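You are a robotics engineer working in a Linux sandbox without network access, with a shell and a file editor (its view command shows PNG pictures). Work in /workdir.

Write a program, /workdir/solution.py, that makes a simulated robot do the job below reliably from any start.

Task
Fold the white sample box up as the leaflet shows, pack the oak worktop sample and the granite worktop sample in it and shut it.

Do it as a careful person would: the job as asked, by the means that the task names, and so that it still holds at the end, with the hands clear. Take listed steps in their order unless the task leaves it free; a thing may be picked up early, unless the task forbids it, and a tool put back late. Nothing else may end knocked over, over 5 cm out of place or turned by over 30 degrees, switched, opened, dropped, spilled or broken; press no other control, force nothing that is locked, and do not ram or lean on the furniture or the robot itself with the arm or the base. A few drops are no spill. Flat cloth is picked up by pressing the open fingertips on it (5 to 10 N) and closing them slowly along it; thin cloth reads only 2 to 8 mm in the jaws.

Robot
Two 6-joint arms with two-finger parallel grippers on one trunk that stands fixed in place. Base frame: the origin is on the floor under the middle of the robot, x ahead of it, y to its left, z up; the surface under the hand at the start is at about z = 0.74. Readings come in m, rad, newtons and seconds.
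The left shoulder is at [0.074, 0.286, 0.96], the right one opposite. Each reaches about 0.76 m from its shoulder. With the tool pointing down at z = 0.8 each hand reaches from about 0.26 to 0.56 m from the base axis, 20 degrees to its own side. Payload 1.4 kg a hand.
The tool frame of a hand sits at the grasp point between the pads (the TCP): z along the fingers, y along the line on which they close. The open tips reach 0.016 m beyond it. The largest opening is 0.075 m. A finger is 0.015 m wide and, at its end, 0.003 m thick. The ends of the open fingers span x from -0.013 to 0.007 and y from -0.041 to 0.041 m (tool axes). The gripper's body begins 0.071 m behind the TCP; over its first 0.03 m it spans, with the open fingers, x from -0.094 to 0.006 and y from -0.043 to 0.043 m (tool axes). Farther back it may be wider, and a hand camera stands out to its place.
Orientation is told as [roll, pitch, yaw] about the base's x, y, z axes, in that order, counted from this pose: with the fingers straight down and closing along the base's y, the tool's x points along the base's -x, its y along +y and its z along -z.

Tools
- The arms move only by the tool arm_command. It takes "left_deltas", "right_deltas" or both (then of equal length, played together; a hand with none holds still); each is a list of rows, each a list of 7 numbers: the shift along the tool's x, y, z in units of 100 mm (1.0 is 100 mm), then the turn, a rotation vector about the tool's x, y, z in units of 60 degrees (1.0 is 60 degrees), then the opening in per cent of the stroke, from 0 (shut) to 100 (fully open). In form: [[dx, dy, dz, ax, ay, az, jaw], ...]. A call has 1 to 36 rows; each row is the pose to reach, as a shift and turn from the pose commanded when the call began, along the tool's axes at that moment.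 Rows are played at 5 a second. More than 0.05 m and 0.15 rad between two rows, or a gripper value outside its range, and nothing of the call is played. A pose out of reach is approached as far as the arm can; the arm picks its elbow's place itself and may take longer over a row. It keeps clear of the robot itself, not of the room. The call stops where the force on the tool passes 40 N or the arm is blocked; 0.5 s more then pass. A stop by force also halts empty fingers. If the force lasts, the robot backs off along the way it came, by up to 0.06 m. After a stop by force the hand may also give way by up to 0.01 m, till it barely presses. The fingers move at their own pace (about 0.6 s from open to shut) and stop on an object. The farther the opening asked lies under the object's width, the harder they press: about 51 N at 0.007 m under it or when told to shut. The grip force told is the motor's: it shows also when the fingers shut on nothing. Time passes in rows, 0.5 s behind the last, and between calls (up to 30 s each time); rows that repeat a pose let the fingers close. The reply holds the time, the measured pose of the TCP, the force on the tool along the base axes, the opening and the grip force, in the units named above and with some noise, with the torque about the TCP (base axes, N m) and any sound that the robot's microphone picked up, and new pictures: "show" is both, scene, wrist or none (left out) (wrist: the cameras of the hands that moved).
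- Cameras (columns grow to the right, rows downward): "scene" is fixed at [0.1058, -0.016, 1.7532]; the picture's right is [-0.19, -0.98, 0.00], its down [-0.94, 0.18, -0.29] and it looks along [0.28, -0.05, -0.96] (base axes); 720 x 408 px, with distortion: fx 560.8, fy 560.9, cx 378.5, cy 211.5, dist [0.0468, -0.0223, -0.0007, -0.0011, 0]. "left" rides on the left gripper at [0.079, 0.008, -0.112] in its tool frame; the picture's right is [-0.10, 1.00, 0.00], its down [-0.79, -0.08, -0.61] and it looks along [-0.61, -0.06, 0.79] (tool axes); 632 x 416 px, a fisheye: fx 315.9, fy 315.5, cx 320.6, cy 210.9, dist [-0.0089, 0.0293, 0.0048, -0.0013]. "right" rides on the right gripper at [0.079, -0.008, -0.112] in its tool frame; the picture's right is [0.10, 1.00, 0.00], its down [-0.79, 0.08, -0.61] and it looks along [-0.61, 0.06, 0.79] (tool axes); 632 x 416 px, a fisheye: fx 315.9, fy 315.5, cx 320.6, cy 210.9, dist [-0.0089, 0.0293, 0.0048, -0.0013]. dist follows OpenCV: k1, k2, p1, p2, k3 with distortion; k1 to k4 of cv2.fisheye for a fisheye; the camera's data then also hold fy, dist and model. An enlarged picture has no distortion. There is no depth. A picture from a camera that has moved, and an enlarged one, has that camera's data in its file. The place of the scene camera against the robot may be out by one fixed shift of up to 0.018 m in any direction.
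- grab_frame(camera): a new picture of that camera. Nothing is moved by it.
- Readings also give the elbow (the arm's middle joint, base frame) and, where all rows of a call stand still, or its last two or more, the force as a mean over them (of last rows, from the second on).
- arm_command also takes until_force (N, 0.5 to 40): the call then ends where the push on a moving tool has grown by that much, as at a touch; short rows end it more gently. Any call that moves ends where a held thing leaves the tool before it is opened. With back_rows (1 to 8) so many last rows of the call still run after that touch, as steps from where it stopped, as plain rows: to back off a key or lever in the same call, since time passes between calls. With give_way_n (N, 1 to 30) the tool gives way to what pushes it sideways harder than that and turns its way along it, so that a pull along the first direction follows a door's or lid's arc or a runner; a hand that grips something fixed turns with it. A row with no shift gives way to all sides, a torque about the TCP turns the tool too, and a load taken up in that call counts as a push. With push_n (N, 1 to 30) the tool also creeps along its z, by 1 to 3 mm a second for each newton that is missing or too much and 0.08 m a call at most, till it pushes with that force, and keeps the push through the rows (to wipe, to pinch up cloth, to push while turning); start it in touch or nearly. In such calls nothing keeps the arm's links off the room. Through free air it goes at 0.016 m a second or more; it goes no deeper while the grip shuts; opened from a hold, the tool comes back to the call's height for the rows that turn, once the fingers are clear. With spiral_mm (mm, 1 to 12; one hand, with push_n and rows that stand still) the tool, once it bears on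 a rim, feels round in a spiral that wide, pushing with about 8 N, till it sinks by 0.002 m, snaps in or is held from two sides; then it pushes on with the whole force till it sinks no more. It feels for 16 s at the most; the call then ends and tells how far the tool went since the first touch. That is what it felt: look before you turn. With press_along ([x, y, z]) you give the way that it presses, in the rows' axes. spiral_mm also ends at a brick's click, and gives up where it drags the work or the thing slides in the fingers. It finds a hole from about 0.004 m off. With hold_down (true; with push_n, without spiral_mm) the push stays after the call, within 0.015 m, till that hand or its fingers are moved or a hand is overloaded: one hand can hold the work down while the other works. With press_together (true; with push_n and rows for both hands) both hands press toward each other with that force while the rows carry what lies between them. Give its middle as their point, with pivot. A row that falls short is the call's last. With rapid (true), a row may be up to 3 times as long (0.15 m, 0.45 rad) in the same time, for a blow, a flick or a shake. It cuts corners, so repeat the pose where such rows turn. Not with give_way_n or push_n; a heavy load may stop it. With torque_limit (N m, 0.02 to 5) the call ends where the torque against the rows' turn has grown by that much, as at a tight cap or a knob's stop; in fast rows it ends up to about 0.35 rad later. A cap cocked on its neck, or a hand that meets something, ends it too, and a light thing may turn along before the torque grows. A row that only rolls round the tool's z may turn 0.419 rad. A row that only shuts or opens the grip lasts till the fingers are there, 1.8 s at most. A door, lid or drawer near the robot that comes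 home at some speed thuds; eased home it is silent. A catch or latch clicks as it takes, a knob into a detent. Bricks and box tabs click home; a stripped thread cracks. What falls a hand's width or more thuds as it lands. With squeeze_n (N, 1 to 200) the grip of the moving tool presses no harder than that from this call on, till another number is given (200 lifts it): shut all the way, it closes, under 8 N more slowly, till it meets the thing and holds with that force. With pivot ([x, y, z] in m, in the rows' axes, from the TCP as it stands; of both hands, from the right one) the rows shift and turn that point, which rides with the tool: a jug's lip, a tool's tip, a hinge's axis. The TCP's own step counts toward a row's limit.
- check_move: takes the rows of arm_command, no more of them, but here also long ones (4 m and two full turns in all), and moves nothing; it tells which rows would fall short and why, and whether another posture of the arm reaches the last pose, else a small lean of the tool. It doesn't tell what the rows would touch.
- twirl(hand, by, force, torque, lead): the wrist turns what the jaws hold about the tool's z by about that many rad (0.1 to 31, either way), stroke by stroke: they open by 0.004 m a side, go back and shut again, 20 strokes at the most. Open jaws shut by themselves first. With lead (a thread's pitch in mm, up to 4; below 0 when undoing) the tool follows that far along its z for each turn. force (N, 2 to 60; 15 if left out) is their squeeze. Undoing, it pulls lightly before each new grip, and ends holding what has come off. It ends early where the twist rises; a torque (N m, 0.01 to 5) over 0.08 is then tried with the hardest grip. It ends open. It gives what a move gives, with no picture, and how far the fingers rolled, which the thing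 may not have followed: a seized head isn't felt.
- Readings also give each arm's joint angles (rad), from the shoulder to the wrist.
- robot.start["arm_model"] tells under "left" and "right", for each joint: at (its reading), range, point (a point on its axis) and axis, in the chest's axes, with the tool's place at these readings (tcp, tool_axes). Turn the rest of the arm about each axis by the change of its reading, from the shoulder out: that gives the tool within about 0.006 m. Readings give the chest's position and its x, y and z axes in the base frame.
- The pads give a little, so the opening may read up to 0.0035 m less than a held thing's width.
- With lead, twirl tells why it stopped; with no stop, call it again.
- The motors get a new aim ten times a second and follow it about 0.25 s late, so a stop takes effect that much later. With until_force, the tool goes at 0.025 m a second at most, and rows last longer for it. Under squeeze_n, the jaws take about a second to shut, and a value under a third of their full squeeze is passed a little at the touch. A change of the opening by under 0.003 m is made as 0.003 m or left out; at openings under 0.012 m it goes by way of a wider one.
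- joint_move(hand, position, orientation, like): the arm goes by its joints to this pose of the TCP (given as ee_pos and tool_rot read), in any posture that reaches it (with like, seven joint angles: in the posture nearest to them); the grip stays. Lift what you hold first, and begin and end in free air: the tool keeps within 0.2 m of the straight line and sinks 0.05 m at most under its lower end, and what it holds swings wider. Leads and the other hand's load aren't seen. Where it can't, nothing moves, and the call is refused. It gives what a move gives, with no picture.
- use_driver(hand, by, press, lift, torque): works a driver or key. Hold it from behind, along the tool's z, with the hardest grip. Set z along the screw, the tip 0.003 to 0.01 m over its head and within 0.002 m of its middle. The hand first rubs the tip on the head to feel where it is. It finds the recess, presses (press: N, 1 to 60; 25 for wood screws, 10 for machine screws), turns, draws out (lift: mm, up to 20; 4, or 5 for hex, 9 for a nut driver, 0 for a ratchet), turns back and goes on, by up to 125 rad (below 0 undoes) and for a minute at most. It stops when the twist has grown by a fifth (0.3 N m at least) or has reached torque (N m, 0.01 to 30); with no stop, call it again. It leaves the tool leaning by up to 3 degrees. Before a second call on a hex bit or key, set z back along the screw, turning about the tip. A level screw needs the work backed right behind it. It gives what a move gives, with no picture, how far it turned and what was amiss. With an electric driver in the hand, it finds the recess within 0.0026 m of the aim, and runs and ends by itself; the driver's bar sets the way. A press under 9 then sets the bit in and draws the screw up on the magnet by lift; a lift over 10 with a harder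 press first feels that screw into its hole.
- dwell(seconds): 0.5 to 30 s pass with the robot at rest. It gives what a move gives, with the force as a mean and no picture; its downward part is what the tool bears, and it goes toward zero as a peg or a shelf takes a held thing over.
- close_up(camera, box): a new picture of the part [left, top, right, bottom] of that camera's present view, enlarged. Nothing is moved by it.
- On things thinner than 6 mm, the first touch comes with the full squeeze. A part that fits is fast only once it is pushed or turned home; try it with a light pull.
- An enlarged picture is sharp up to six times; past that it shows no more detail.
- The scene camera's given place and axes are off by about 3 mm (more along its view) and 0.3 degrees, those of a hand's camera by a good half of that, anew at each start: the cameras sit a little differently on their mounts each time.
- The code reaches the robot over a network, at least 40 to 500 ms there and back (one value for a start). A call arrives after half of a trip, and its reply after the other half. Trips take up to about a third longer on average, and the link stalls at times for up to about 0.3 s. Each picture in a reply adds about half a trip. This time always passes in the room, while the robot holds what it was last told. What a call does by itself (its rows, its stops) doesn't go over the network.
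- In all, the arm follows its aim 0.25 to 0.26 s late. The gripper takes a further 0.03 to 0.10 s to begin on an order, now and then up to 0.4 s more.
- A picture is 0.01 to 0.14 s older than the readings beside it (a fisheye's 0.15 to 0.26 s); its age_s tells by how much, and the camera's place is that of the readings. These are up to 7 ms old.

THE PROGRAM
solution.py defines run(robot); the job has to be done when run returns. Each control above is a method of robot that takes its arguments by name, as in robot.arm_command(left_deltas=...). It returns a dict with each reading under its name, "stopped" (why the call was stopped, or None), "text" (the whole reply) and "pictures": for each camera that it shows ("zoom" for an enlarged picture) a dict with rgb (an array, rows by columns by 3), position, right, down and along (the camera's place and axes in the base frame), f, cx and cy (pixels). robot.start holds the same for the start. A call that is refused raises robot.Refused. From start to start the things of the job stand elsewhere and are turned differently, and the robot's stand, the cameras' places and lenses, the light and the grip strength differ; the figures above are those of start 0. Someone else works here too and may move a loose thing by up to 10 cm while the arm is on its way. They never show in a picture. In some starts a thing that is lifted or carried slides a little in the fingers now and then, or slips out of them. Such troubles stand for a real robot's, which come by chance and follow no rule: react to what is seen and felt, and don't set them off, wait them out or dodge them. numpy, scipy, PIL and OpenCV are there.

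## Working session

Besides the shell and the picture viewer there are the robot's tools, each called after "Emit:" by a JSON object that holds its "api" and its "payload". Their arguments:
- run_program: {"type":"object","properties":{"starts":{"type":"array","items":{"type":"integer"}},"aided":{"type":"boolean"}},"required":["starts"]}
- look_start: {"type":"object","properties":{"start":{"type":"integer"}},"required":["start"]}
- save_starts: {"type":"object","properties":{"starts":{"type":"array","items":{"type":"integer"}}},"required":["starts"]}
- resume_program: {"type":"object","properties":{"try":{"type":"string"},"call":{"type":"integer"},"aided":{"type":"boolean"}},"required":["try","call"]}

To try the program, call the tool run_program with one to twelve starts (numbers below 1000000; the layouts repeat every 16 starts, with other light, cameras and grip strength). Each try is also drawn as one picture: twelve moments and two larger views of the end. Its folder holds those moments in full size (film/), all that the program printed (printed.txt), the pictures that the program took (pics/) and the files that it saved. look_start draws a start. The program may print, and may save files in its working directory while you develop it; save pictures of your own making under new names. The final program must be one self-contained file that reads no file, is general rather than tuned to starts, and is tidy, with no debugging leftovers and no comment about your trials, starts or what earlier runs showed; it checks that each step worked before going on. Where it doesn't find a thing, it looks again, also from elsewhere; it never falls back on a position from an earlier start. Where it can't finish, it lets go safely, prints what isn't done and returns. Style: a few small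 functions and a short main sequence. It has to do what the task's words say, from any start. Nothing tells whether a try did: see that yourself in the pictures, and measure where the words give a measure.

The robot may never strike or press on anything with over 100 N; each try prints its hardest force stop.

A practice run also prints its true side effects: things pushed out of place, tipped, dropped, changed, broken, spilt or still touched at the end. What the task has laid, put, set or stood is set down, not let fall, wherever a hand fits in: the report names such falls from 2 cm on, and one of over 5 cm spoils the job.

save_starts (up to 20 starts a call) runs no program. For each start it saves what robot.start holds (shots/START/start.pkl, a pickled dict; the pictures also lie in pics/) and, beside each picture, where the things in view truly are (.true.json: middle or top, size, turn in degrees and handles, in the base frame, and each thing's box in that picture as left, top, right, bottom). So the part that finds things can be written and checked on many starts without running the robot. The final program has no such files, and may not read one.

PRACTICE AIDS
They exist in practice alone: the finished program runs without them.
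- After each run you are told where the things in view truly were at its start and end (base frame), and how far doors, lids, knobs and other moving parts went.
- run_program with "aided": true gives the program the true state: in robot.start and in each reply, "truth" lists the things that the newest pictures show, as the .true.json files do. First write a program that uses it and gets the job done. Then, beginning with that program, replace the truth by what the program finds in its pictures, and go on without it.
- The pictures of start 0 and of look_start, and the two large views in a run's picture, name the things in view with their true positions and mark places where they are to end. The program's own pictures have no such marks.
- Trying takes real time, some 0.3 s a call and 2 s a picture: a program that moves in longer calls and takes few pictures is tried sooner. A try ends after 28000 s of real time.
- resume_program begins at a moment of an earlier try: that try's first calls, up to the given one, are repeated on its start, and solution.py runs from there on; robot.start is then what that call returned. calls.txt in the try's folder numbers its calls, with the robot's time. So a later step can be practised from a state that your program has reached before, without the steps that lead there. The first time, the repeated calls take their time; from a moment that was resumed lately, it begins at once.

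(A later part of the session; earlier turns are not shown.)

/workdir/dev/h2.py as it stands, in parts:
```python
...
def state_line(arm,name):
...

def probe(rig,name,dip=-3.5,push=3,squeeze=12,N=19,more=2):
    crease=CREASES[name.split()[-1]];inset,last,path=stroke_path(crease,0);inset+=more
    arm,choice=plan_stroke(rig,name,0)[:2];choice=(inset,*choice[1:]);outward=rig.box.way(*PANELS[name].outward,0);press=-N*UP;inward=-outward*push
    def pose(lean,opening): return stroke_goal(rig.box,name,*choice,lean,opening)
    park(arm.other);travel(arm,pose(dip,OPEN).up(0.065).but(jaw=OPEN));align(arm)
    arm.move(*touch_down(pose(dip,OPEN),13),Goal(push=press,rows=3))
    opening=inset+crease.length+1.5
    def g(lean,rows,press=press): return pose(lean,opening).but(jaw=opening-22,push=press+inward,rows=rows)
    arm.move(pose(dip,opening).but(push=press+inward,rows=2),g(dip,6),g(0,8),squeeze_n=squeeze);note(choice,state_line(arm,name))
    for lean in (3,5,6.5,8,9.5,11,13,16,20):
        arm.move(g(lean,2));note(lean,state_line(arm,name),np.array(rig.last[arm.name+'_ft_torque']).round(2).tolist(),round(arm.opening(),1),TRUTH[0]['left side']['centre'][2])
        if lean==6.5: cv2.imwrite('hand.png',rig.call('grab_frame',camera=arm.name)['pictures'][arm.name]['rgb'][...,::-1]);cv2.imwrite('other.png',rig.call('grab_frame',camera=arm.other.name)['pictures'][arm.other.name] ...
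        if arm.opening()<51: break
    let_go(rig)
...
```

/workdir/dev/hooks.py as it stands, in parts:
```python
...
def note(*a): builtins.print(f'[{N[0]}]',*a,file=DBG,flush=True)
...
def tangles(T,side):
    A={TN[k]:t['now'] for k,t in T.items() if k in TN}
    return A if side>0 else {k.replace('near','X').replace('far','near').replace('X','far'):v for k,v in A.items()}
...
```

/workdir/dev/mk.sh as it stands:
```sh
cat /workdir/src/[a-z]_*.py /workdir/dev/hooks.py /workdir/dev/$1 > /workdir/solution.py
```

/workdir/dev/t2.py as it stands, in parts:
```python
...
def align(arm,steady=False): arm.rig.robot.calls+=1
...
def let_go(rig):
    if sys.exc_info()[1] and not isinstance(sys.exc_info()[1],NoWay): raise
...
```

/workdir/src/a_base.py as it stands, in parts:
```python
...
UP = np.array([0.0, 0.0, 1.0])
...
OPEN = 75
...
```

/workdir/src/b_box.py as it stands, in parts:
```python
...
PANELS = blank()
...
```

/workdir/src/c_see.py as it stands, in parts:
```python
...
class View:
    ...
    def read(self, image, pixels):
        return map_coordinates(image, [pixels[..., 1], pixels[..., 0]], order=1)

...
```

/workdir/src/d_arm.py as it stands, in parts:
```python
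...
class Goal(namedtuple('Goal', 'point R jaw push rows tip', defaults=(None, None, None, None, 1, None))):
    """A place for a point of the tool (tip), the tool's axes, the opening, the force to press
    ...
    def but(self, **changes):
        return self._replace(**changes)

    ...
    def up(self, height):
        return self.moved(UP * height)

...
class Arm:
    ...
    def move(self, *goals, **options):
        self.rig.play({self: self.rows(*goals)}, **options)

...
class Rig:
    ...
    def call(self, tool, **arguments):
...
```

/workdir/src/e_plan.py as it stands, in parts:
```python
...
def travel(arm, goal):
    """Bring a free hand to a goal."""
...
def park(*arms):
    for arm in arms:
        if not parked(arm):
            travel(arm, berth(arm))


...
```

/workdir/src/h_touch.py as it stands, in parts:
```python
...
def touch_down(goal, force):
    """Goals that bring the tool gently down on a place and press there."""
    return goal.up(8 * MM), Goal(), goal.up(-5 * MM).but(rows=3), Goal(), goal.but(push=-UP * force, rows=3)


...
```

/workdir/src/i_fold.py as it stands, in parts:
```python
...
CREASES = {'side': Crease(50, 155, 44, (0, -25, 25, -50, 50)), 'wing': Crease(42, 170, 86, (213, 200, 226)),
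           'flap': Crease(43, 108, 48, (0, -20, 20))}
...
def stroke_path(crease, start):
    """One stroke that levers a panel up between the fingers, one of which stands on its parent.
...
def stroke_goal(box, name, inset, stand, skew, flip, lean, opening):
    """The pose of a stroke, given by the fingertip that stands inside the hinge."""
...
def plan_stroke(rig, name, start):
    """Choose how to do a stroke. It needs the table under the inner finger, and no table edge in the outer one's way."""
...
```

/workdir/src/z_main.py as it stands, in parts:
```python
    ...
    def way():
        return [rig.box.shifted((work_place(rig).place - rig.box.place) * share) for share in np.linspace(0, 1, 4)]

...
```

Emit:
{"api": "resume_program", "payload": {"try": "143_start30", "call": 130, "aided": true}}

```text
start 30: the program ran to its end; ended at 493 s after 38 calls; force stops 0; side effects: none; picture: runs/157_start30/film.png
truly, at the start (base frame, m): white sample box middle [0.458, 0.014, 0.741], turned 32.0 degrees; oak worktop sample middle [0.394, 0.396, 0.75], turned 167.0 degrees; white sample box inside top [0.457, 0.016, 0.743], turned 32.0 degrees; granite worktop sample middle [0.455, -0.303, 0.75], turned -41.0 degrees; white sample box left lid wing middle [0.267, 0.132, 0.741], turned to 0.0 degrees (shut 90.0, open 0.0); white sample box lid middle [0.354, 0.182, 0.741], turned to -0.0 degrees (shut 90.0, open 0.0); white sample box left front ear middle [0.417, -0.131, 0.741], turned to -0.0 degrees (shut 90.0, open 0.0); white sample box left back ear middle [0.31, 0.042, 0.741], turned to 0.0 degrees (shut 90.0, open 0.0); white sample box back wall middle [0.404, 0.1, 0.741], turned to -0.0 degrees (shut 90.0, open 0.0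); white sample box left side middle [0.363, -0.044, 0.741], turned to 0.0 degrees (shut 90.0, open 0.0); white sample box lid flap middle [0.306, 0.26, 0.741], turned to 0.0 degrees (shut 90.0, open 0.0); white sample box right lid wing middle [0.438, 0.238, 0.741], turned to 0.0 degrees (shut 90.0, open 0.0); white sample box front wall middle [0.511, -0.072, 0.741], turned to -0.0 degrees (shut 90.0, open 0.0); white sample box wall top middle [0.525, -0.096, 0.741], turned to -0.0 degrees (shut 90.0, open 0.0); white sample box inner wall middle [0.54, -0.119, 0.741], turned to -0.0 degrees (shut 90.0, open 0.0); white sample box right back ear middle [0.499, 0.158, 0.741], turned to 0.0 degrees (shut 90.0, open 0.0)
truly, at the end (base frame, m): white sample box middle [0.399, -0.028, 0.742], turned 2.0 degrees; oak worktop sample middle [0.394, 0.396, 0.75], turned 167.0 degrees; white sample box inside top [0.399, -0.026, 0.743], turned 2.0 degrees; granite worktop sample middle [0.495, -0.439, 0.75], turned -91.0 degrees; white sample box right front ear middle [0.513, -0.126, 0.742], turned to 0.2 degrees (shut 90.0, open 0.0); white sample box right side middle [0.51, -0.024, 0.742], turned to 0.1 degrees (shut 90.0, open 0.0); white sample box front wall middle [0.402, -0.129, 0.742], turned to 0.1 degrees (shut 90.0, open 0.0); white sample box wall top middle [0.403, -0.157, 0.742], turned to -0.0 degrees (shut 90.0, open 0.0); white sample box inner wall middle [0.404, -0.184, 0.742], turned to -0.0 degrees (shut 90.0, open 0.0); white sample box right back ear middle [0.506, 0.077, 0.742], turned to 0.1 degrees (shut 90.0, open 0.0); white sample box left side middle [0.312, -0.031, 0.766], turned to 88.8 degrees (shut 90.0, open 0.0); white sample box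 left front ear middle [0.304, -0.131, 0.766], turned to -22.1 degrees (shut 90.0, open 0.0); white sample box back wall middle [0.395, 0.074, 0.742], turned to -0.0 degrees (shut 90.0, open 0.0); white sample box left back ear middle [0.298, 0.068, 0.766], turned to -22.3 degrees (shut 90.0, open 0.0); white sample box lid flap middle [0.389, 0.261, 0.742], turned to 0.1 degrees (shut 90.0, open 0.0); white sample box right lid wing middle [0.492, 0.176, 0.742], turned to 0.1 degrees (shut 90.0, open 0.0)
truly, parts that move: white sample box left lid wing turns from 90 (shut) to 0 (open) degrees: 0 at the start, 0 to 0 on the way, 0 at the end; white sample box lid turns from 90 (shut) to 0 (open) degrees: -0 at the start, -0 to -0 on the way, -0 at the end; white sample box left front ear turns from 90 (shut) to 0 (open) degrees: -0 at the start, -22.2 to -0 on the way, -22.1 at the end; white sample box left back ear turns from 90 (shut) to 0 (open) degrees: 0 at the start, -22.4 to 0 on the way, -22.3 at the end; white sample box back wall turns from 90 (shut) to 0 (open) degrees: -0 at the start, -0 to -0 on the way, -0 at the end; white sample box left side turns from 90 (shut) to 0 (open) degrees: 0 at the start, 0 to 89.1 on the way, 88.8 at the end; white sample box lid flap turns from 90 (shut) to 0 (open) degrees: 0 at the start, 0 to 0.1 on the way, 0.1 at the end; white sample box right lid wing turns from 90 (shut) to 0 (open) degrees: 0 at the start, 0 to 0.1 on the way, 0.1 at the end
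```

```bash
cd /workdir; cat runs/157_start30/dbg.txt | cut -c1-150 | grep -v "align\|swing\|STOP"; grep -n -B1 -A6 "^FINGER\|^PALM =" src/b_box.py src/a_base.py | cut -c1-170 | head -30
```

```text
[135] (np.float64(18.0), -50, 20, -1) [in -16 dz0.4 o64 g10 F6,17 a=3.9 x406]
[137] 3 [in -17 dz3.6 o63 g9 F3,18 a=7.5 x406] [-0.03, 0.46, 0.13] 63.3 0.766
[139] 5 [in -18 dz5.4 o63 g8 F6,16 a=9.8 x406] [0.0, 0.64, 0.18] 63.3 0.766
[141] 6.5 [in -19 dz6.8 o63 g8 F5,16 a=11.2 x406] [-0.08, 0.58, 0.17] 63.3 0.766
[145] 8 [in -17 dz5.6 o49 g0 F5,17 a=0.1 x406] [0.07, 0.44, -0.01] 49.0 0.766
[153] (np.float64(18.0), -50, 20, -1) [in -16 dz0.5 o64 g6 F5,17 a=4.2 x403]
[155] 3 [in -17 dz3.4 o64 g5 F6,17 a=7.8 x403] [-0.04, 0.61, 0.24] 64.1 0.766
[157] 5 [in -19 dz5.3 o64 g4 F6,16 a=9.9 x403] [-0.04, 0.58, 0.19] 64.1 0.766
[159] 6.5 [in -16 dz7.3 o63 g9 F3,16 a=11.4 x403] [0.04, 0.47, 0.04] 62.7 0.766
[163] 8 [in -18 dz7.9 o62 g8 F6,15 a=12.5 x402] [-0.03, 0.65, 0.16] 62.4 0.766
[165] 9.5 [in -16 dz6.5 o46 g0 F5,17 a=0.1 x403] [0.0, 0.38, -0.03] 46.5 0.766
[168] real 74
src/a_base.py-132-                  [-44, 0, -130, 58], [-44, 0, -190, 45], [79, 0, -115, 32], [30, 0, -120, 30]]) * MM
src/a_base.py:133:PALM = np.array([[-94, -43, -101, 6, 43, -71], [-85, -62, -145, 0, 62, -101],
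src/a_base.py-134-                 [55, -24, -145, 103, 24, -100], [-80, -38, -240, -8, 38, -145]]) * MM
src/a_base.py-135-HAND = np.vstack([PALM, np.array([[-15, -43, -25, 7, 43, 16], [-45, -60, -71, 7, 60, -25]]) * MM])
src/a_base.py-136-
src/a_base.py-137-
src/a_base.py-138-def corners(blocks):
src/a_base.py-139-    return np.array([c for b in blocks for c in itertools.product(*b.reshape(2, 3).T)])
```

```bash
cd /workdir/dev; python3 - <<'E'
s=open('h2.py').read();s=s[:s.index('def probe')]+'''
def probe(rig,name,dip=-3.5,push=8,squeeze=12,N=26,more=2):
    crease=CREASES[name.split()[-1]];inset,last,path=stroke_path(crease,0);inset+=more
    arm,choice=plan_stroke(rig,name,0)[:2];choice=(inset,*choice[1:]);outward=rig.box.way(*PANELS[name].outward,0);press=-22*UP;inward=-outward*4
    def pose(lean,opening): return stroke_goal(rig.box,name,*choice,lean,opening)
    park(arm.other);travel(arm,pose(dip,OPEN).up(0.065).but(jaw=OPEN));align(arm)
    arm.move(*touch_down(pose(dip,OPEN),13),Goal(push=-20*UP,rows=3))
    opening=inset+crease.length+1.5
    def g(lean,rows,push=press+inward): return pose(lean,opening).but(jaw=opening-22,push=push,rows=rows)
    arm.move(pose(dip,opening).but(push=press+inward,rows=2),g(dip,6),g(0,8),Goal(push=-20*UP),squeeze_n=9);note(choice,state_line(arm,name))
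    hard=-N*UP-outward*push
    arm.move(g(1,3,hard),*(g(lean,rows,hard) for lean,rows in zip(range(5,36,5),(3,4,4,3,2,2,2))),Goal(push=hard),pose(35,opening).but(jaw=opening,push=press,rows=2),
        pose(35,OPEN).but(jaw=OPEN,push=0.6*press,rows=2),Goal(push=0.3*press,rows=2),Goal(rows=2),pose(35,OPEN).up(0.03),pose(17,OPEN).up(0.065),squeeze_n=squeeze)
    rig.call('grab_frame',camera='scene');return tangles(TRUTH[0],rig.box.lid_side)[name],TRUTH[0]['box']['centre']
def main(rig):
    for kw in ({},dict(push=11),dict(squeeze=16),dict(push=11,squeeze=9)):
        try:
            a=probe(rig,'far side',**kw);note(kw,a)
            if a[0]>5: break
        except Setback as e: note(kw,'setback',str(e)[:60]);let_go(rig)
'''
open('h2.py','w').write(s)
E
sh mk.sh h2.py
```

```text
(no output)
```

Emit:
{"api": "resume_program", "payload": {"try": "143_start17", "call": 121, "aided": true}}

```text
start 17: the program ran to its end; ended at 530 s after 34 calls; force stops 1, the hardest at 40 N; side effects: none; picture: runs/158_start17/film.png
truly, at the start (base frame, m): white sample box middle [0.524, 0.003, 0.741], turned 29.0 degrees; oak worktop sample middle [0.46, 0.45, 0.75], turned 71.0 degrees; white sample box inside top [0.523, 0.004, 0.743], turned 29.0 degrees; granite worktop sample middle [0.559, -0.318, 0.75], turned 174.0 degrees; white sample box left lid wing middle [0.339, 0.13, 0.741], turned to 0.0 degrees (shut 90.0, open 0.0); white sample box lid flap middle [0.385, 0.256, 0.741], turned to 0.0 degrees (shut 90.0, open 0.0); white sample box lid middle [0.429, 0.176, 0.741], turned to -0.0 degrees (shut 90.0, open 0.0); white sample box left back ear middle [0.378, 0.038, 0.741], turned to 0.0 degrees (shut 90.0, open 0.0);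 white sample box back wall middle [0.475, 0.092, 0.741], turned to -0.0 degrees (shut 90.0, open 0.0); white sample box right lid wing middle [0.516, 0.227, 0.741], turned to 0.0 degrees (shut 90.0, open 0.0); white sample box right back ear middle [0.573, 0.144, 0.741], turned to 0.0 degrees (shut 90.0, open 0.0); white sample box left side middle [0.427, -0.051, 0.741], turned to 0.0 degrees (shut 90.0, open 0.0); white sample box right side middle [0.621, 0.056, 0.741], turned to 0.0 degrees (shut 90.0, open 0.0); white sample box left front ear middle [0.476, -0.141, 0.741], turned to -0.0 degrees (shut 90.0, open 0.0); white sample box front wall middle [0.573, -0.086, 0.741], turned to -0.0 degrees (shut 90.0, open 0.0); white sample box wall top middle [0.586, -0.11, 0.741], turned to -0.0 degrees (shut 90.0, open 0.0)
truly, at the end (base frame, m): white sample box middle [0.372, -0.031, 0.742], turned -4.0 degrees; oak worktop sample middle [0.46, 0.45, 0.75], turned 71.0 degrees; white sample box inside top [0.372, -0.029, 0.743], turned -4.0 degrees; granite worktop sample middle [0.464, -0.431, 0.75], turned 90.0 degrees; white sample box right side middle [0.483, -0.038, 0.744], turned to 6.0 degrees (shut 90.0, open 0.0); white sample box right front ear middle [0.476, -0.141, 0.744], turned to 0.3 degrees (shut 90.0, open 0.0); white sample box front wall middle [0.366, -0.132, 0.742], turned to 0.1 degrees (shut 90.0, open 0.0); white sample box wall top middle [0.364, -0.16, 0.742], turned to -0.1 degrees (shut 90.0, open 0.0); white sample box right back ear middle [0.489, 0.062, 0.744], turned to 0.4 degrees (shut 90.0, open 0.0); white sample box inner wall middle [0.362, -0.187, 0.742], turned to -0.0 degrees (shut 90.0, open 0.0); white sample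 box back wall middle [0.379, 0.07, 0.742], turned to -0.0 degrees (shut 90.0, open 0.0); white sample box left side middle [0.285, -0.025, 0.766], turned to 87.6 degrees (shut 90.0, open 0.0); white sample box left front ear middle [0.268, -0.125, 0.766], turned to -20.4 degrees (shut 90.0, open 0.0); white sample box left back ear middle [0.282, 0.074, 0.766], turned to -20.6 degrees (shut 90.0, open 0.0); white sample box right lid wing middle [0.486, 0.162, 0.742], turned to 0.4 degrees (shut 90.0, open 0.0); white sample box lid flap middle [0.391, 0.257, 0.742], turned to 0.1 degrees (shut 90.0, open 0.0)
truly, parts that move: white sample box left lid wing turns from 90 (shut) to 0 (open) degrees: 0 at the start, 0 to 0.1 on the way, 0.1 at the end; white sample box lid flap turns from 90 (shut) to 0 (open) degrees: 0 at the start, 0 to 0.1 on the way, 0.1 at the end; white sample box lid turns from 90 (shut) to 0 (open) degrees: -0 at the start, -0.1 to -0 on the way, 0 at the end; white sample box left back ear turns from 90 (shut) to 0 (open) degrees: 0 at the start, -20.7 to 0 on the way, -20.6 at the end; white sample box back wall turns from 90 (shut) to 0 (open) degrees: -0 at the start, -0 to 0.1 on the way, -0 at the end; white sample box right lid wing turns from 90 (shut) to 0 (open) degrees: 0 at the start, 0 to 0.4 on the way, 0.4 at the end; white sample box right back ear turns from 90 (shut) to 0 (open) degrees: 0 at the start, 0 to 0.6 on the way, 0.4 at the end; white sample box left side turns from 90 (shut) to 0 (open) degrees: 0 at the start, 0 to 88.8 on the way, 87.6 at the end
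```

Emit:
{"api": "resume_program", "payload": {"try": "143_start30", "call": 130, "aided": true}}

```text
start 30: the program ran to its end; ended at 543 s after 25 calls; force stops 0; side effects: none; picture: runs/159_start30/film.png
truly, at the start (base frame, m): white sample box middle [0.458, 0.014, 0.741], turned 32.0 degrees; oak worktop sample middle [0.394, 0.396, 0.75], turned 167.0 degrees; white sample box inside top [0.457, 0.016, 0.743], turned 32.0 degrees; granite worktop sample middle [0.455, -0.303, 0.75], turned -41.0 degrees; white sample box left lid wing middle [0.267, 0.132, 0.741], turned to 0.0 degrees (shut 90.0, open 0.0); white sample box lid middle [0.354, 0.182, 0.741], turned to -0.0 degrees (shut 90.0, open 0.0); white sample box left front ear middle [0.417, -0.131, 0.741], turned to -0.0 degrees (shut 90.0, open 0.0); white sample box left back ear middle [0.31, 0.042, 0.741], turned to 0.0 degrees (shut 90.0, open 0.0); white sample box back wall middle [0.404, 0.1, 0.741], turned to -0.0 degrees (shut 90.0, open 0.0); white sample box left side middle [0.363, -0.044, 0.741], turned to 0.0 degrees (shut 90.0, open 0.0); white sample box lid flap middle [0.306, 0.26, 0.741], turned to 0.0 degrees (shut 90.0, open 0.0); white sample box right lid wing middle [0.438, 0.238, 0.741], turned to 0.0 degrees (shut 90.0, open 0.0); white sample box front wall middle [0.511, -0.072, 0.741], turned to -0.0 degrees (shut 90.0, open 0.0); white sample box wall top middle [0.525, -0.096, 0.741], turned to -0.0 degrees (shut 90.0, open 0.0); white sample box inner wall middle [0.54, -0.119, 0.741], turned to -0.0 degrees (shut 90.0, open 0.0); white sample box right back ear middle [0.499, 0.158, 0.741], turned to 0.0 degrees (shut 90.0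, open 0.0)
truly, at the end (base frame, m): white sample box middle [0.375, -0.03, 0.741], turned 0.0 degrees; oak worktop sample middle [0.394, 0.396, 0.75], turned 167.0 degrees; white sample box inside top [0.375, -0.028, 0.743], turned 0.0 degrees; granite worktop sample middle [0.495, -0.439, 0.75], turned -91.0 degrees; white sample box right side middle [0.485, -0.031, 0.748], turned to 15.2 degrees (shut 90.0, open 0.0); white sample box right front ear middle [0.484, -0.133, 0.748], turned to 0.2 degrees (shut 90.0, open 0.0); white sample box front wall middle [0.374, -0.131, 0.742], turned to 0.2 degrees (shut 90.0, open 0.0); white sample box wall top middle [0.373, -0.159, 0.742], turned to -0.1 degrees (shut 90.0, open 0.0); white sample box right back ear middle [0.485, 0.07, 0.748], turned to 0.0 degrees (shut 90.0, open 0.0); white sample box inner wall middle [0.373, -0.186, 0.742], turned to -0.0 degrees (shut 90.0, open 0.0); white sample box back wall middle [0.375, 0.072, 0.741], turned to -0.0 degrees (shut 90.0, open 0.0); white sample box left side middle [0.287, -0.029, 0.766], turned to 88.2 degrees (shut 90.0, open 0.0); white sample box left front ear middle [0.276, -0.129, 0.766], turned to -21.9 degrees (shut 90.0, open 0.0); white sample box left back ear middle [0.278, 0.07, 0.766], turned to -22.3 degrees (shut 90.0, open 0.0); white sample box right lid wing middle [0.477, 0.17, 0.742], turned to 0.2 degrees (shut 90.0, open 0.0); white sample box lid flap middle [0.377, 0.259, 0.742], turned to 0.1 degrees (shut 90.0, open 0.0)
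truly, parts that move: white sample box left lid wing turns from 90 (shut) to 0 (open) degrees: 0 at the start, 0 to 0 on the way, 0 at the end; white sample box lid turns from 90 (shut) to 0 (open) degrees: -0 at the start, -0 to -0 on the way, -0 at the end; white sample box left front ear turns from 90 (shut) to 0 (open) degrees: -0 at the start, -22.2 to -0 on the way, -21.9 at the end; white sample box left back ear turns from 90 (shut) to 0 (open) degrees: 0 at the start, -22.4 to 0 on the way, -22.3 at the end; white sample box back wall turns from 90 (shut) to 0 (open) degrees: -0 at the start, -0 to -0 on the way, -0 at the end; white sample box left side turns from 90 (shut) to 0 (open) degrees: 0 at the start, 0 to 89.1 on the way, 88.2 at the end; white sample box lid flap turns from 90 (shut) to 0 (open) degrees: 0 at the start, 0 to 0.1 on the way, 0.1 at the end; white sample box right lid wing turns from 90 (shut) to 0 (open) degrees: 0 at the start, 0 to 0.2 on the way, 0.2 at the end
```

```bash
cd /workdir; cat runs/158_start17/dbg.txt runs/159_start30/dbg.txt | cut -c1-150 | grep -v "align\|swing\|STOP"
```

```text
[126] (np.float64(18.0), -50, 20, -1) [in -16 dz0.3 o63 g10 F-3,16 a=3.7 x436]
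[129] {} (0.1, [0.425, -0.034, 0.742])
[134] (np.float64(18.0), -25, 30, -1) [in -19 dz0.0 o64 g6 F3,17 a=3.6 x426]
[137] {'push': 11} (3.6, [0.4, -0.035, 0.742])
[142] (np.float64(18.0), -50, 20, -1) [in -13 dz0.6 o59 g7 F-2,17 a=7.0 x401]
[145] {'squeeze': 16} (5.0, [0.386, -0.034, 0.741])
[151] (np.float64(18.0), -25, 20, 1) [in -15 dz0.4 o62 g7 F4,18 a=8.9 x388]
[152] {'push': 11, 'squeeze': 9} setback stopped in row 5 (right hand): the force on the tool passed 
[155] real 144
[135] (np.float64(18.0), -50, 20, -1) [in -16 dz0.9 o66 g6 F4,18 a=3.7 x406]
[138] {} (0.7, [0.401, -0.03, 0.741])
[143] (np.float64(18.0), -50, 20, -1) [in -11 dz1.0 o60 g10 F0,18 a=4.6 x401]
[146] {'push': 11} (1.5, [0.38, -0.03, 0.741])
[152] (np.float64(18.0), -50, 20, 1) [in -16 dz0.8 o68 g6 F3,19 a=5.5 x382]
[155] {'squeeze': 16} (15.2, [0.375, -0.03, 0.741])
[155] real 135
```

```bash
cd /workdir; wc -l src/*.py; cat src/i_fold.py
```

```text
  155 src/a_base.py
  142 src/b_box.py
  276 src/c_see.py
  236 src/d_arm.py
  159 src/e_plan.py
  106 src/f_find.py
   73 src/g_watch.py
   98 src/h_touch.py
  308 src/i_fold.py
  135 src/j_lid.py
  202 src/k_samples.py
  203 src/z_main.py
 2093 total
# ------------------------------------------------------------------- folding

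# A panel that is levered up: its length, how far it is bent, the least angle that it
# must spring back to, and places along its hinge where the hand may stand.
Crease = namedtuple('Crease', 'length goal least stands')
CREASES = {'side': Crease(50, 155, 44, (0, -25, 25, -50, 50)), 'wing': Crease(42, 170, 86, (213, 200, 226)),
           'flap': Crease(43, 108, 48, (0, -20, 20))}
STROKE_LEAN, STROKE_PRESS = 35, -22 * UP
# For a flat panel: the lean that dips the outer finger to the table, and the push inwards.
FLAT_STROKES = (-3.5, 4.5), (-4.5, 6), (-3.5, 3)


def stroke_path(crease, start):
    """One stroke that levers a panel up between the fingers, one of which stands on its parent.

    Returns how far inside the hinge that finger stands, whether the stroke gets
    to the goal, and rows of the fold's angle, the hand's lean and the opening.
    """
    length, goal = crease[:2]
    inset, leans = min(52, 70 - 4 * (start < 6) - length * cos(start)), np.linspace(0, STROKE_LEAN, 8)
    reach = (length * sin(start) + 1.5 + inset * sin(leans)) / length
    last, square = reach[-1] > 1.15, STROKE_LEAN + 90
    angles = np.minimum(goal, leans + np.degrees(np.arcsin(np.minimum(reach, 1))))
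    end = goal if last else angles[-1]
    if last:
        angles = np.linspace(start, min(goal, square), 8)
    path = [(angle, lean, min(OPEN, inset * cos(lean) + length * cos(angle - lean) + 1.5))
            for angle, lean in zip(angles, leans)]
    for angle in np.linspace(angles[-1], end, int((end - angles[-1]) / 7) + 2)[1:]:
        radius = inset * sin(STROKE_LEAN)
        x, z = inset + radius * cos(angle) + 1.4 * sin(angle), radius * sin(angle) - 1.4 * cos(angle) - 1.4
        path.append((angle, np.degrees(np.arctan2(z, x)), np.hypot(x, z)) if angle > square else path[-1])
    return inset, last, path


def stroke_goal(box, name, inset, stand, skew, flip, lean, opening):
    """The pose of a stroke, given by the fingertip that stands inside the hinge."""
    panel = PANELS[name]
    outward = box.way(*panel.outward, 0)
    hinge = np.cross(outward, UP)
    R = about(hinge, lean) @ about(outward, skew) @ frame(-UP, flip * hinge)
    foot = np.array(panel.outward) * (panel.hinge - inset) + np.abs(panel.outward[::-1]) * stand
    return Goal(box.at(*foot, 3), R, tip=finger(R, -outward, opening + 2) + (leading(R, -UP) - TIP) * [1, 0, 0])


def plan_stroke(rig, name, start):
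    """Choose how to do a stroke. It needs the table under the inner finger, and no table edge in the outer one's way."""
    crease, outward = CREASES[name.split()[-1]], rig.box.way(*PANELS[name].outward, 0)
    inset, _, path = stroke_path(crease, start)
    clouds = [obstacles(rig, {name: angle}) for angle in (start, path[3][0], path[7][0], path[-1][0])]

    def options():
        for stand, skew, flip in itertools.product(crease.stands, (0, -10, 10, -20, 20, -30, 30), (1, -1)):
            pose = functools.partial(stroke_goal, rig.box, name, inset, stand, skew, flip)
            first = pose(FLAT_STROKES[0][0] * (start < 6), OPEN)
            inner = (first.point[0] - rig.table_edge) / MM
            if inner < 25 or start < 6 and 0 < inner + (inset + crease.length) * outward[0] < 21:
                continue
            pressed = [goal.but(push=STROKE_PRESS) for goal in (first, *(pose(*path[k][1:]) for k in (3, 7, -1)))]
            free = first.up(0.065), pose(STROKE_LEAN, OPEN).up(0.03), pose(STROKE_LEAN / 2, OPEN).up(0.065)
            stations = [(goal, clouds[0]) for goal in free] + list(zip(pressed, clouds))
            for arm in rig.arms:
                cost = max(0, 22 - arm.strength(pressed[2])) / 10 + abs(skew) / 60 + abs(stand - crease.stands[0]) / 400
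                yield Option(arm, (inset, stand, skew, flip), cost, stations)

    return choose(options())


def lever(rig, name):
    """Fold a panel on by one stroke, made in one call, as a call that ends in a hard press counts as blocked.

    A flat panel is first lifted by friction on its edge. Too little dip or push lets the
    edge slip and too much drags the box, so they are varied from try to try.
    """
    crease, start = CREASES[name.split()[-1]], max(0, rig.box.angles[name])
    inset, last, path = stroke_path(crease, start)
    arm, choice = plan_stroke(rig, name, start)[:2]
    flat, outward, press = start < 6, rig.box.way(*PANELS[name].outward, 0), STROKE_PRESS
    dip, push = FLAT_STROKES[rig.flat_strokes[name] % len(FLAT_STROKES)] if flat else (0, 2)
    inward, opening = -outward * (push - flat * outward[0] / 2), min(OPEN, inset + crease.length * cos(start) + 1.5)
    rig.flat_strokes[name] += flat

    def pose(lean, gap):
        return stroke_goal(rig.box, name, *choice, lean, gap)

    park(arm.other)
    travel(arm, pose(dip, OPEN).up(0.065).but(jaw=OPEN))
    align(arm)
    arm.move(*touch_down(pose(dip, OPEN), 13), Goal(push=press, rows=3))
    pinch = 22 if flat else 0 if last else 8
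    goals = [pose(lean, gap).but(jaw=gap - pinch, push=press + inward * (1 + (angle > 110)))
             for angle, lean, gap in ((start, 0, opening), *path[1:])]
    eased = pose(*path[7][1:]).but(jaw=path[7][2], push=press)
    if flat:
        goals = [pose(dip, opening).but(push=press + inward, rows=2), goals[0].but(R=None, rows=6),
                 *(goal.but(rows=rows) for goal, rows in zip(goals, (7, 3, 3, 2, 2, 2, 2, 2))), eased.but(rows=2)]
    else:
        goals += [Goal(push=press + inward, rows=6 if last else 3), eased.but(rows=3)]
    free = pose(STROKE_LEAN, OPEN).but(jaw=OPEN)
    arm.move(*goals, free.but(push=0.6 * press, rows=3), Goal(push=0.3 * press, rows=3), Goal(rows=2), free.up(0.03),
             pose(STROKE_LEAN / 2, OPEN).up(0.065), squeeze_n=24 if last else 9 + flat)


def hold_lid(rig, busy=None, steady=False):
    hold(rig.lid_arm, [(0, 215, 3), (-30, 215, 3), (0, 190, 3)], 20, 1, busy=busy, steady=steady)


def side_goal(box, name, stand, lean, skew, spin, angle, force=0, gap=0):
    """The pose in which the shut fingertips push a side over from outside, or wait a gap short of it."""
    sign = PANELS[name].outward[0]
    edge, axes = box.folded({name: angle}).on(name, 136.5 * sign, stand, -CARD / 2 - gap)
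    outward, upright = box.way(sign, 0, 0), max(angle, 90)
    R = about(np.cross(UP, outward), lean) @ about(outward, skew) @ frame(-UP, box.way(0, spin, 0))
    return Goal(edge - 9 * MM * (outward * cos(upright) + UP * sin(upright)), R, 0,
                force * unit(axes[:, 2] - 0.3 * UP * (angle > 120)), 2, leading(R, -outward))


def press_side(rig, name):
    """Push a side over and press it down hard, as its ears resist, so that it springs back to upright."""
    arm, start = rig.front_arm, rig.box.angles[name]
    force, clouds = 26 if start < 80 else 28, [obstacles(rig, {name: angle}) for angle in (start, 150)]

    def options():
        for choice in itertools.product((0, -20, -40), (0, 15, -15), (0, 15, -15, 30, -30), (1, -1)):
            first, last = side_goal(rig.box, name, *choice, start, 0, 12), side_goal(rig.box, name, *choice, 152, force)
            cost = max(0, 32 - arm.strength(last)) / 10 + np.abs(choice[:3]) @ (0.004, 0.01, 0.01)
            yield Option(arm, choice, cost, [(first.up(0.05), clouds[0]), (first, clouds[0]), (last, clouds[1])])

    def pose(*state):
        return side_goal(rig.box, name, *option.choice, *state)

    option = choose(options())
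    park(arm)
    hold_lid(rig, sweep(option))
    travel(arm, pose(start, 0, 12).up(0.05))
    align(arm, steady=True)
    over = [pose(angle, np.interp(angle, (start, 140), (0.5, 6))) for angle in np.linspace(start, 140, 8)]
    arm.move(pose(start, 0, 12), Goal(), *over, over[-1])
    arm.move(pose(152, force).but(rows=6), pose(152, force).but(rows=11), over[-1].but(rows=4),
             *(pose(angle) for angle in (125, 110, 95, 85)), pose(85, 0, 10).up(0.05))
    lift_off(arm.other)


def fold_ear(rig, name, goal=160):
    """Swing an ear well in, so that it springs back to square, while the other hand holds the box."""
    side, (_, end) = PANELS[name].parent, PANELS[name].outward
    across, start, rest = PANELS[side].outward[0], rig.box.angles[name], 0.6 * (goal - 15)
    arm, skews = rig.front_arm if end < 0 else rig.lid_arm, (0, -6, 6, -15, 15, -30, 30)
    spot = (134, 120.5) if name == 'far back ear' else (130 * across, 117.3 * end)

    def cost(skew, flip):
        """The fingers' broad heel had best point away from the hinge, or else be tilted up off the side."""
        lean = skew * across * end
        if flip * across * end > 0:
            return 0.3 + abs(lean - 6) / 60 + max(0, -lean / 6)
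        return abs(lean) / 60 + (end > 0) * max(0, lean / 15)

    def options():
        for lead in (0, 15, 30, 45):
            shapes = [rig.box.folded({side: 89, name: angle}) for angle in (*np.linspace(start + lead, goal, 6), rest)]
            for option in grip_options(arm, shapes, name, [spot], (-across, 0), skews, cost):
                yield option._replace(choice=(lead, option.choice), cost=option.cost + lead / 40)

    option = choose(options())
    lead, choice = option.choice
    park(arm)
    if end < 0:
        hold_lid(rig, sweep(option))
    else:
        hold(arm.other, [(0, -73, 52), (-45, -73, 52), (45, -73, 52)], 14, -1, (35, 25, 45), sweep(option))
    pose = take(option._replace(choice=choice), {side: 89, name: start + lead}, min(OPEN, 40 + 0.8 * lead))
    there = [pose({side: 89, name: angle}).but(push=-1.5 * UP) for angle in np.linspace(start + lead, goal, 12)[1:]]
    back = [pose({side: 89, name: angle}) for angle in np.linspace(goal, rest, 5)[1:]]
    arm.move(*there, there[-1].but(rows=4))
    arm.move(*back, *letting_go(back[-1], 27))
    lift_off(arm.other)


def front_folds(front, top, inner, *_):
    return {'front': front, 'top': top, 'inner': inner}


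CURLED, SPRUNG = front_folds(45, 47, 0), front_folds(52, 45, 66)
# The three folds of the front wall, and the forces along the wall and across it that crease them.
FRONT_PATH = ((14, 10, 6, 0, 1), (20, 25, 8, 0.3, 4), (26, 50, 8, 0, 5), (26, 75, 8, 0, 4), (22, 102, 8, 0, 2),
              (40, 84, 6, 2, 2), (60, 66, 3, 3.5, 2), (84, 50, 0, 4.5, 3), (65, 52, 0, 2, 1), (46, 54, 0, 0, 0))


def reach_under_front(option):
    """Get one finger under the flat front edge while the other hand tips the box up by its side."""
    arm, rig = option.arm, option.arm.rig
    R = grip_goal(rig.box.folded(front_folds(0, 36, 0)), *option.choice).R
    park(arm.other)
    travel(arm, Goal(rig.box.at(0, -196, 50), R, 36, tip=finger(R, -UP, 40)))
    align(arm)
    spots = [(-127, y) for y in (10, 30, 50)]
    side = take(choose(grip_options(arm.other, [rig.box], 'near side', spots, (1, 0)), body(arm)), {}, 38, True)({})
    arm.other.move(side.up(0.028).but(push=0.6 * UP, rows=4))
    arm.move(Goal(rig.box.at(0, -196, 6)), Goal(rows=2), Goal(rig.box.at(0, -166, 6), rows=4), Goal())
    arm.other.move(side.but(rows=4), *letting_go(side))


def crease_front(rig):
    """Grip the front's end and bend its top fold and its foot, so that it stays half curled."""
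    arm, box = rig.front_arm, rig.box
    shapes = [box.folded(front_folds(*FRONT_PATH[k])) for k in (0, 2, 4, 7, 9)]
    option = choose(grip_options(arm, shapes, 'inner', [(0, -175)], (0, 1), (0, -12, 12, -25, 25)))

    def pose(front, top, inner, along, across):
        shape = rig.box.folded(front_folds(front, top, inner))
        goal, fold = grip_goal(shape, *option.choice), shape.on('inner', 0, -132.3)[0]
        push = shape.way(0, sin(front), cos(front)) * along + shape.way(0, cos(front), -sin(front)) * across
        return goal.but(point=fold, tip=goal.R.T @ (fold - goal.point), push=push, rows=2)

    if box.on('inner', 0, -181)[0][2] < TABLE + 0.02:
        reach_under_front(option)
        hold_lid(rig, sweep(option), steady=True)
        first = grip_goal(rig.box.folded(front_folds(*FRONT_PATH[0])), *option.choice)
        arm.move(first.but(jaw=0, push=1.5 * UP, rows=4), Goal(push=1.5 * UP, rows=2))
        if arm.opening() < 1:
            raise Setback('the fingers missed the card')
    else:
        hold_lid(rig, sweep(option))
        take(option, {}, 45)
    path = [pose(*row) for row in FRONT_PATH]
    arm.move(*path[1:3], path[2], *path[3:5], path[4])
    arm.move(*path[5:8], path[7].but(rows=4), *path[8:], *letting_go(path[-1].but(push=None), 34))
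    lift_off(arm.other)


# The three folds as the front is rolled over, and the force inwards and upwards.
ROLL_PATH = ((78, 86, 6, 1, -4.5), (84, 98, 8, 2, -6.5), (89, 110, 9, 2.5, -7.5), (90, 119, 12, 3, -7.5),
             (90, 120, 22, 3, -7), (90, 120, 31, 3, -7), (90, 102, 54, 3, -6), (90, 82, 80, 3, -5), (90, 66, 105, 3, -4))


def roll_path(box):
    """Rows of the outer fingertip's place, the span to the inner one and the force, for rolling the front over."""
    def tips(*folds):
        shape = box.folded(front_folds(*folds))
        return shape.on('front', 0, -99.5, -1.5)[0], *shape.on('inner', 0, -162.3, -1.5)

    outer, inner, _ = tips(*ROLL_PATH[0])
    span, now = inner - outer, [box.angles[name] for name in ('front', 'top', 'inner')]
    path = [(tips(*now)[1] - span + box.way(0, *shift) * MM, span, None) for shift in ((-25, 45), (-22, 0))]
    for *folds, force in ((*now, 0), (60, 64, 2, 1.2), (72, 75, 4, 3)):
        _, inner, R = tips(*folds)
        path.append((inner - span, span, force * R[:, 2]))
    for row in ROLL_PATH:
        outer, inner, _ = tips(*row)
        path.append((outer, inner - outer, box.way(0, *row[3:])))
    return path


def roll_front(rig):
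    """Raise the curled front between the open fingers, close them so that it rolls over the ears, and lock it."""
    arm, points = rig.front_arm, obstacles(rig, front_folds(90, 90, 90))

    def poses(skew, flip):
        for point, span, push in roll_path(rig.box):
            way, opening = unit(span), np.linalg.norm(span) / MM
            R = about(way, skew) @ frame(np.cross(way, rig.box.way(1, 0, 0)) * rig.box.lid_side, rig.box.way(flip, 0, 0))
            yield Goal(point, R, opening, push, 2, finger(R, -way, opening))

    option = choose(Option(arm, choice, abs(choice[0]) / 60, [(goal, points) for goal in poses(*choice)])
                    for choice in itertools.product((0, -12, 12, -25, 25), (1, -1)))
    park(arm)
    hold_lid(rig, sweep(option))
    travel(arm, next(poses(*option.choice)))
    align(arm)
    path = list(poses(*option.choice))
    for part in (path[1:6], path[6:9], path[9:11], path[11:]):
        arm.move(*part, part[-1])
    rig.box = rig.box.folded(LOCKED)
    drive_tabs(arm, option.choice[1])


def wall_pinch(box, flip):
    return Goal(box.at(0, -73.5, 23), frame(-UP, box.way(flip, 0, 0)), tip=TIP)


def drive_tabs(arm, flip):
    """Pinch the double wall lightly and slide down it, which drags the tabs into their slots, then seat it from above."""
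    rig, pinch = arm.rig, wall_pinch(arm.rig.box, flip)
    across = max((about(UP, turn) @ pinch.R for turn in (50, -50)), key=lambda R: joint_room(arm.posture(pinch.tcp, R)))
    for jaw in (6.7, 7.6, 5.6):
        down = pinch.up(-0.012).but(push=-26 * UP)
        arm.move(pinch.but(rows=2), Goal(jaw=jaw), Goal(push=-2 * UP, rows=4))
        arm.move(down.but(rows=8), down, pressing=True)
        crest = Goal(np.r_[arm.pose(TIP)[0][:2], TABLE + 0.054] + rig.box.way(0, 3 * MM, 0), tip=TIP)
        arm.move(arm.relax(), Goal(jaw=17), Goal(rows=2))
        if rig.clicked:
            break
    arm.move(Goal(jaw=24), crest.up(0.015), Goal(R=across, jaw=0), *touch_down(crest, 13))
    arm.move(Goal(push=-29 * UP, rows=8), Goal(push=-29 * UP, rows=4), pressing=True)
    lift_off(arm)
    lift_off(arm.other)


def lock_front(rig):
    """Lock a front wall that stands rolled over with its tabs short of their slots."""
    arm, points = rig.front_arm, obstacles(rig)
    option = choose(Option(arm, flip, 0, [(wall_pinch(rig.box, flip).up(height), points) for height in (0.06, 0)])
                    for flip in (1, -1))
    park(arm)
    hold_lid(rig, sweep(option))
    travel(arm, wall_pinch(rig.box, option.choice).up(0.06).but(jaw=36))
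    align(arm)
    drive_tabs(arm, option.choice)
```

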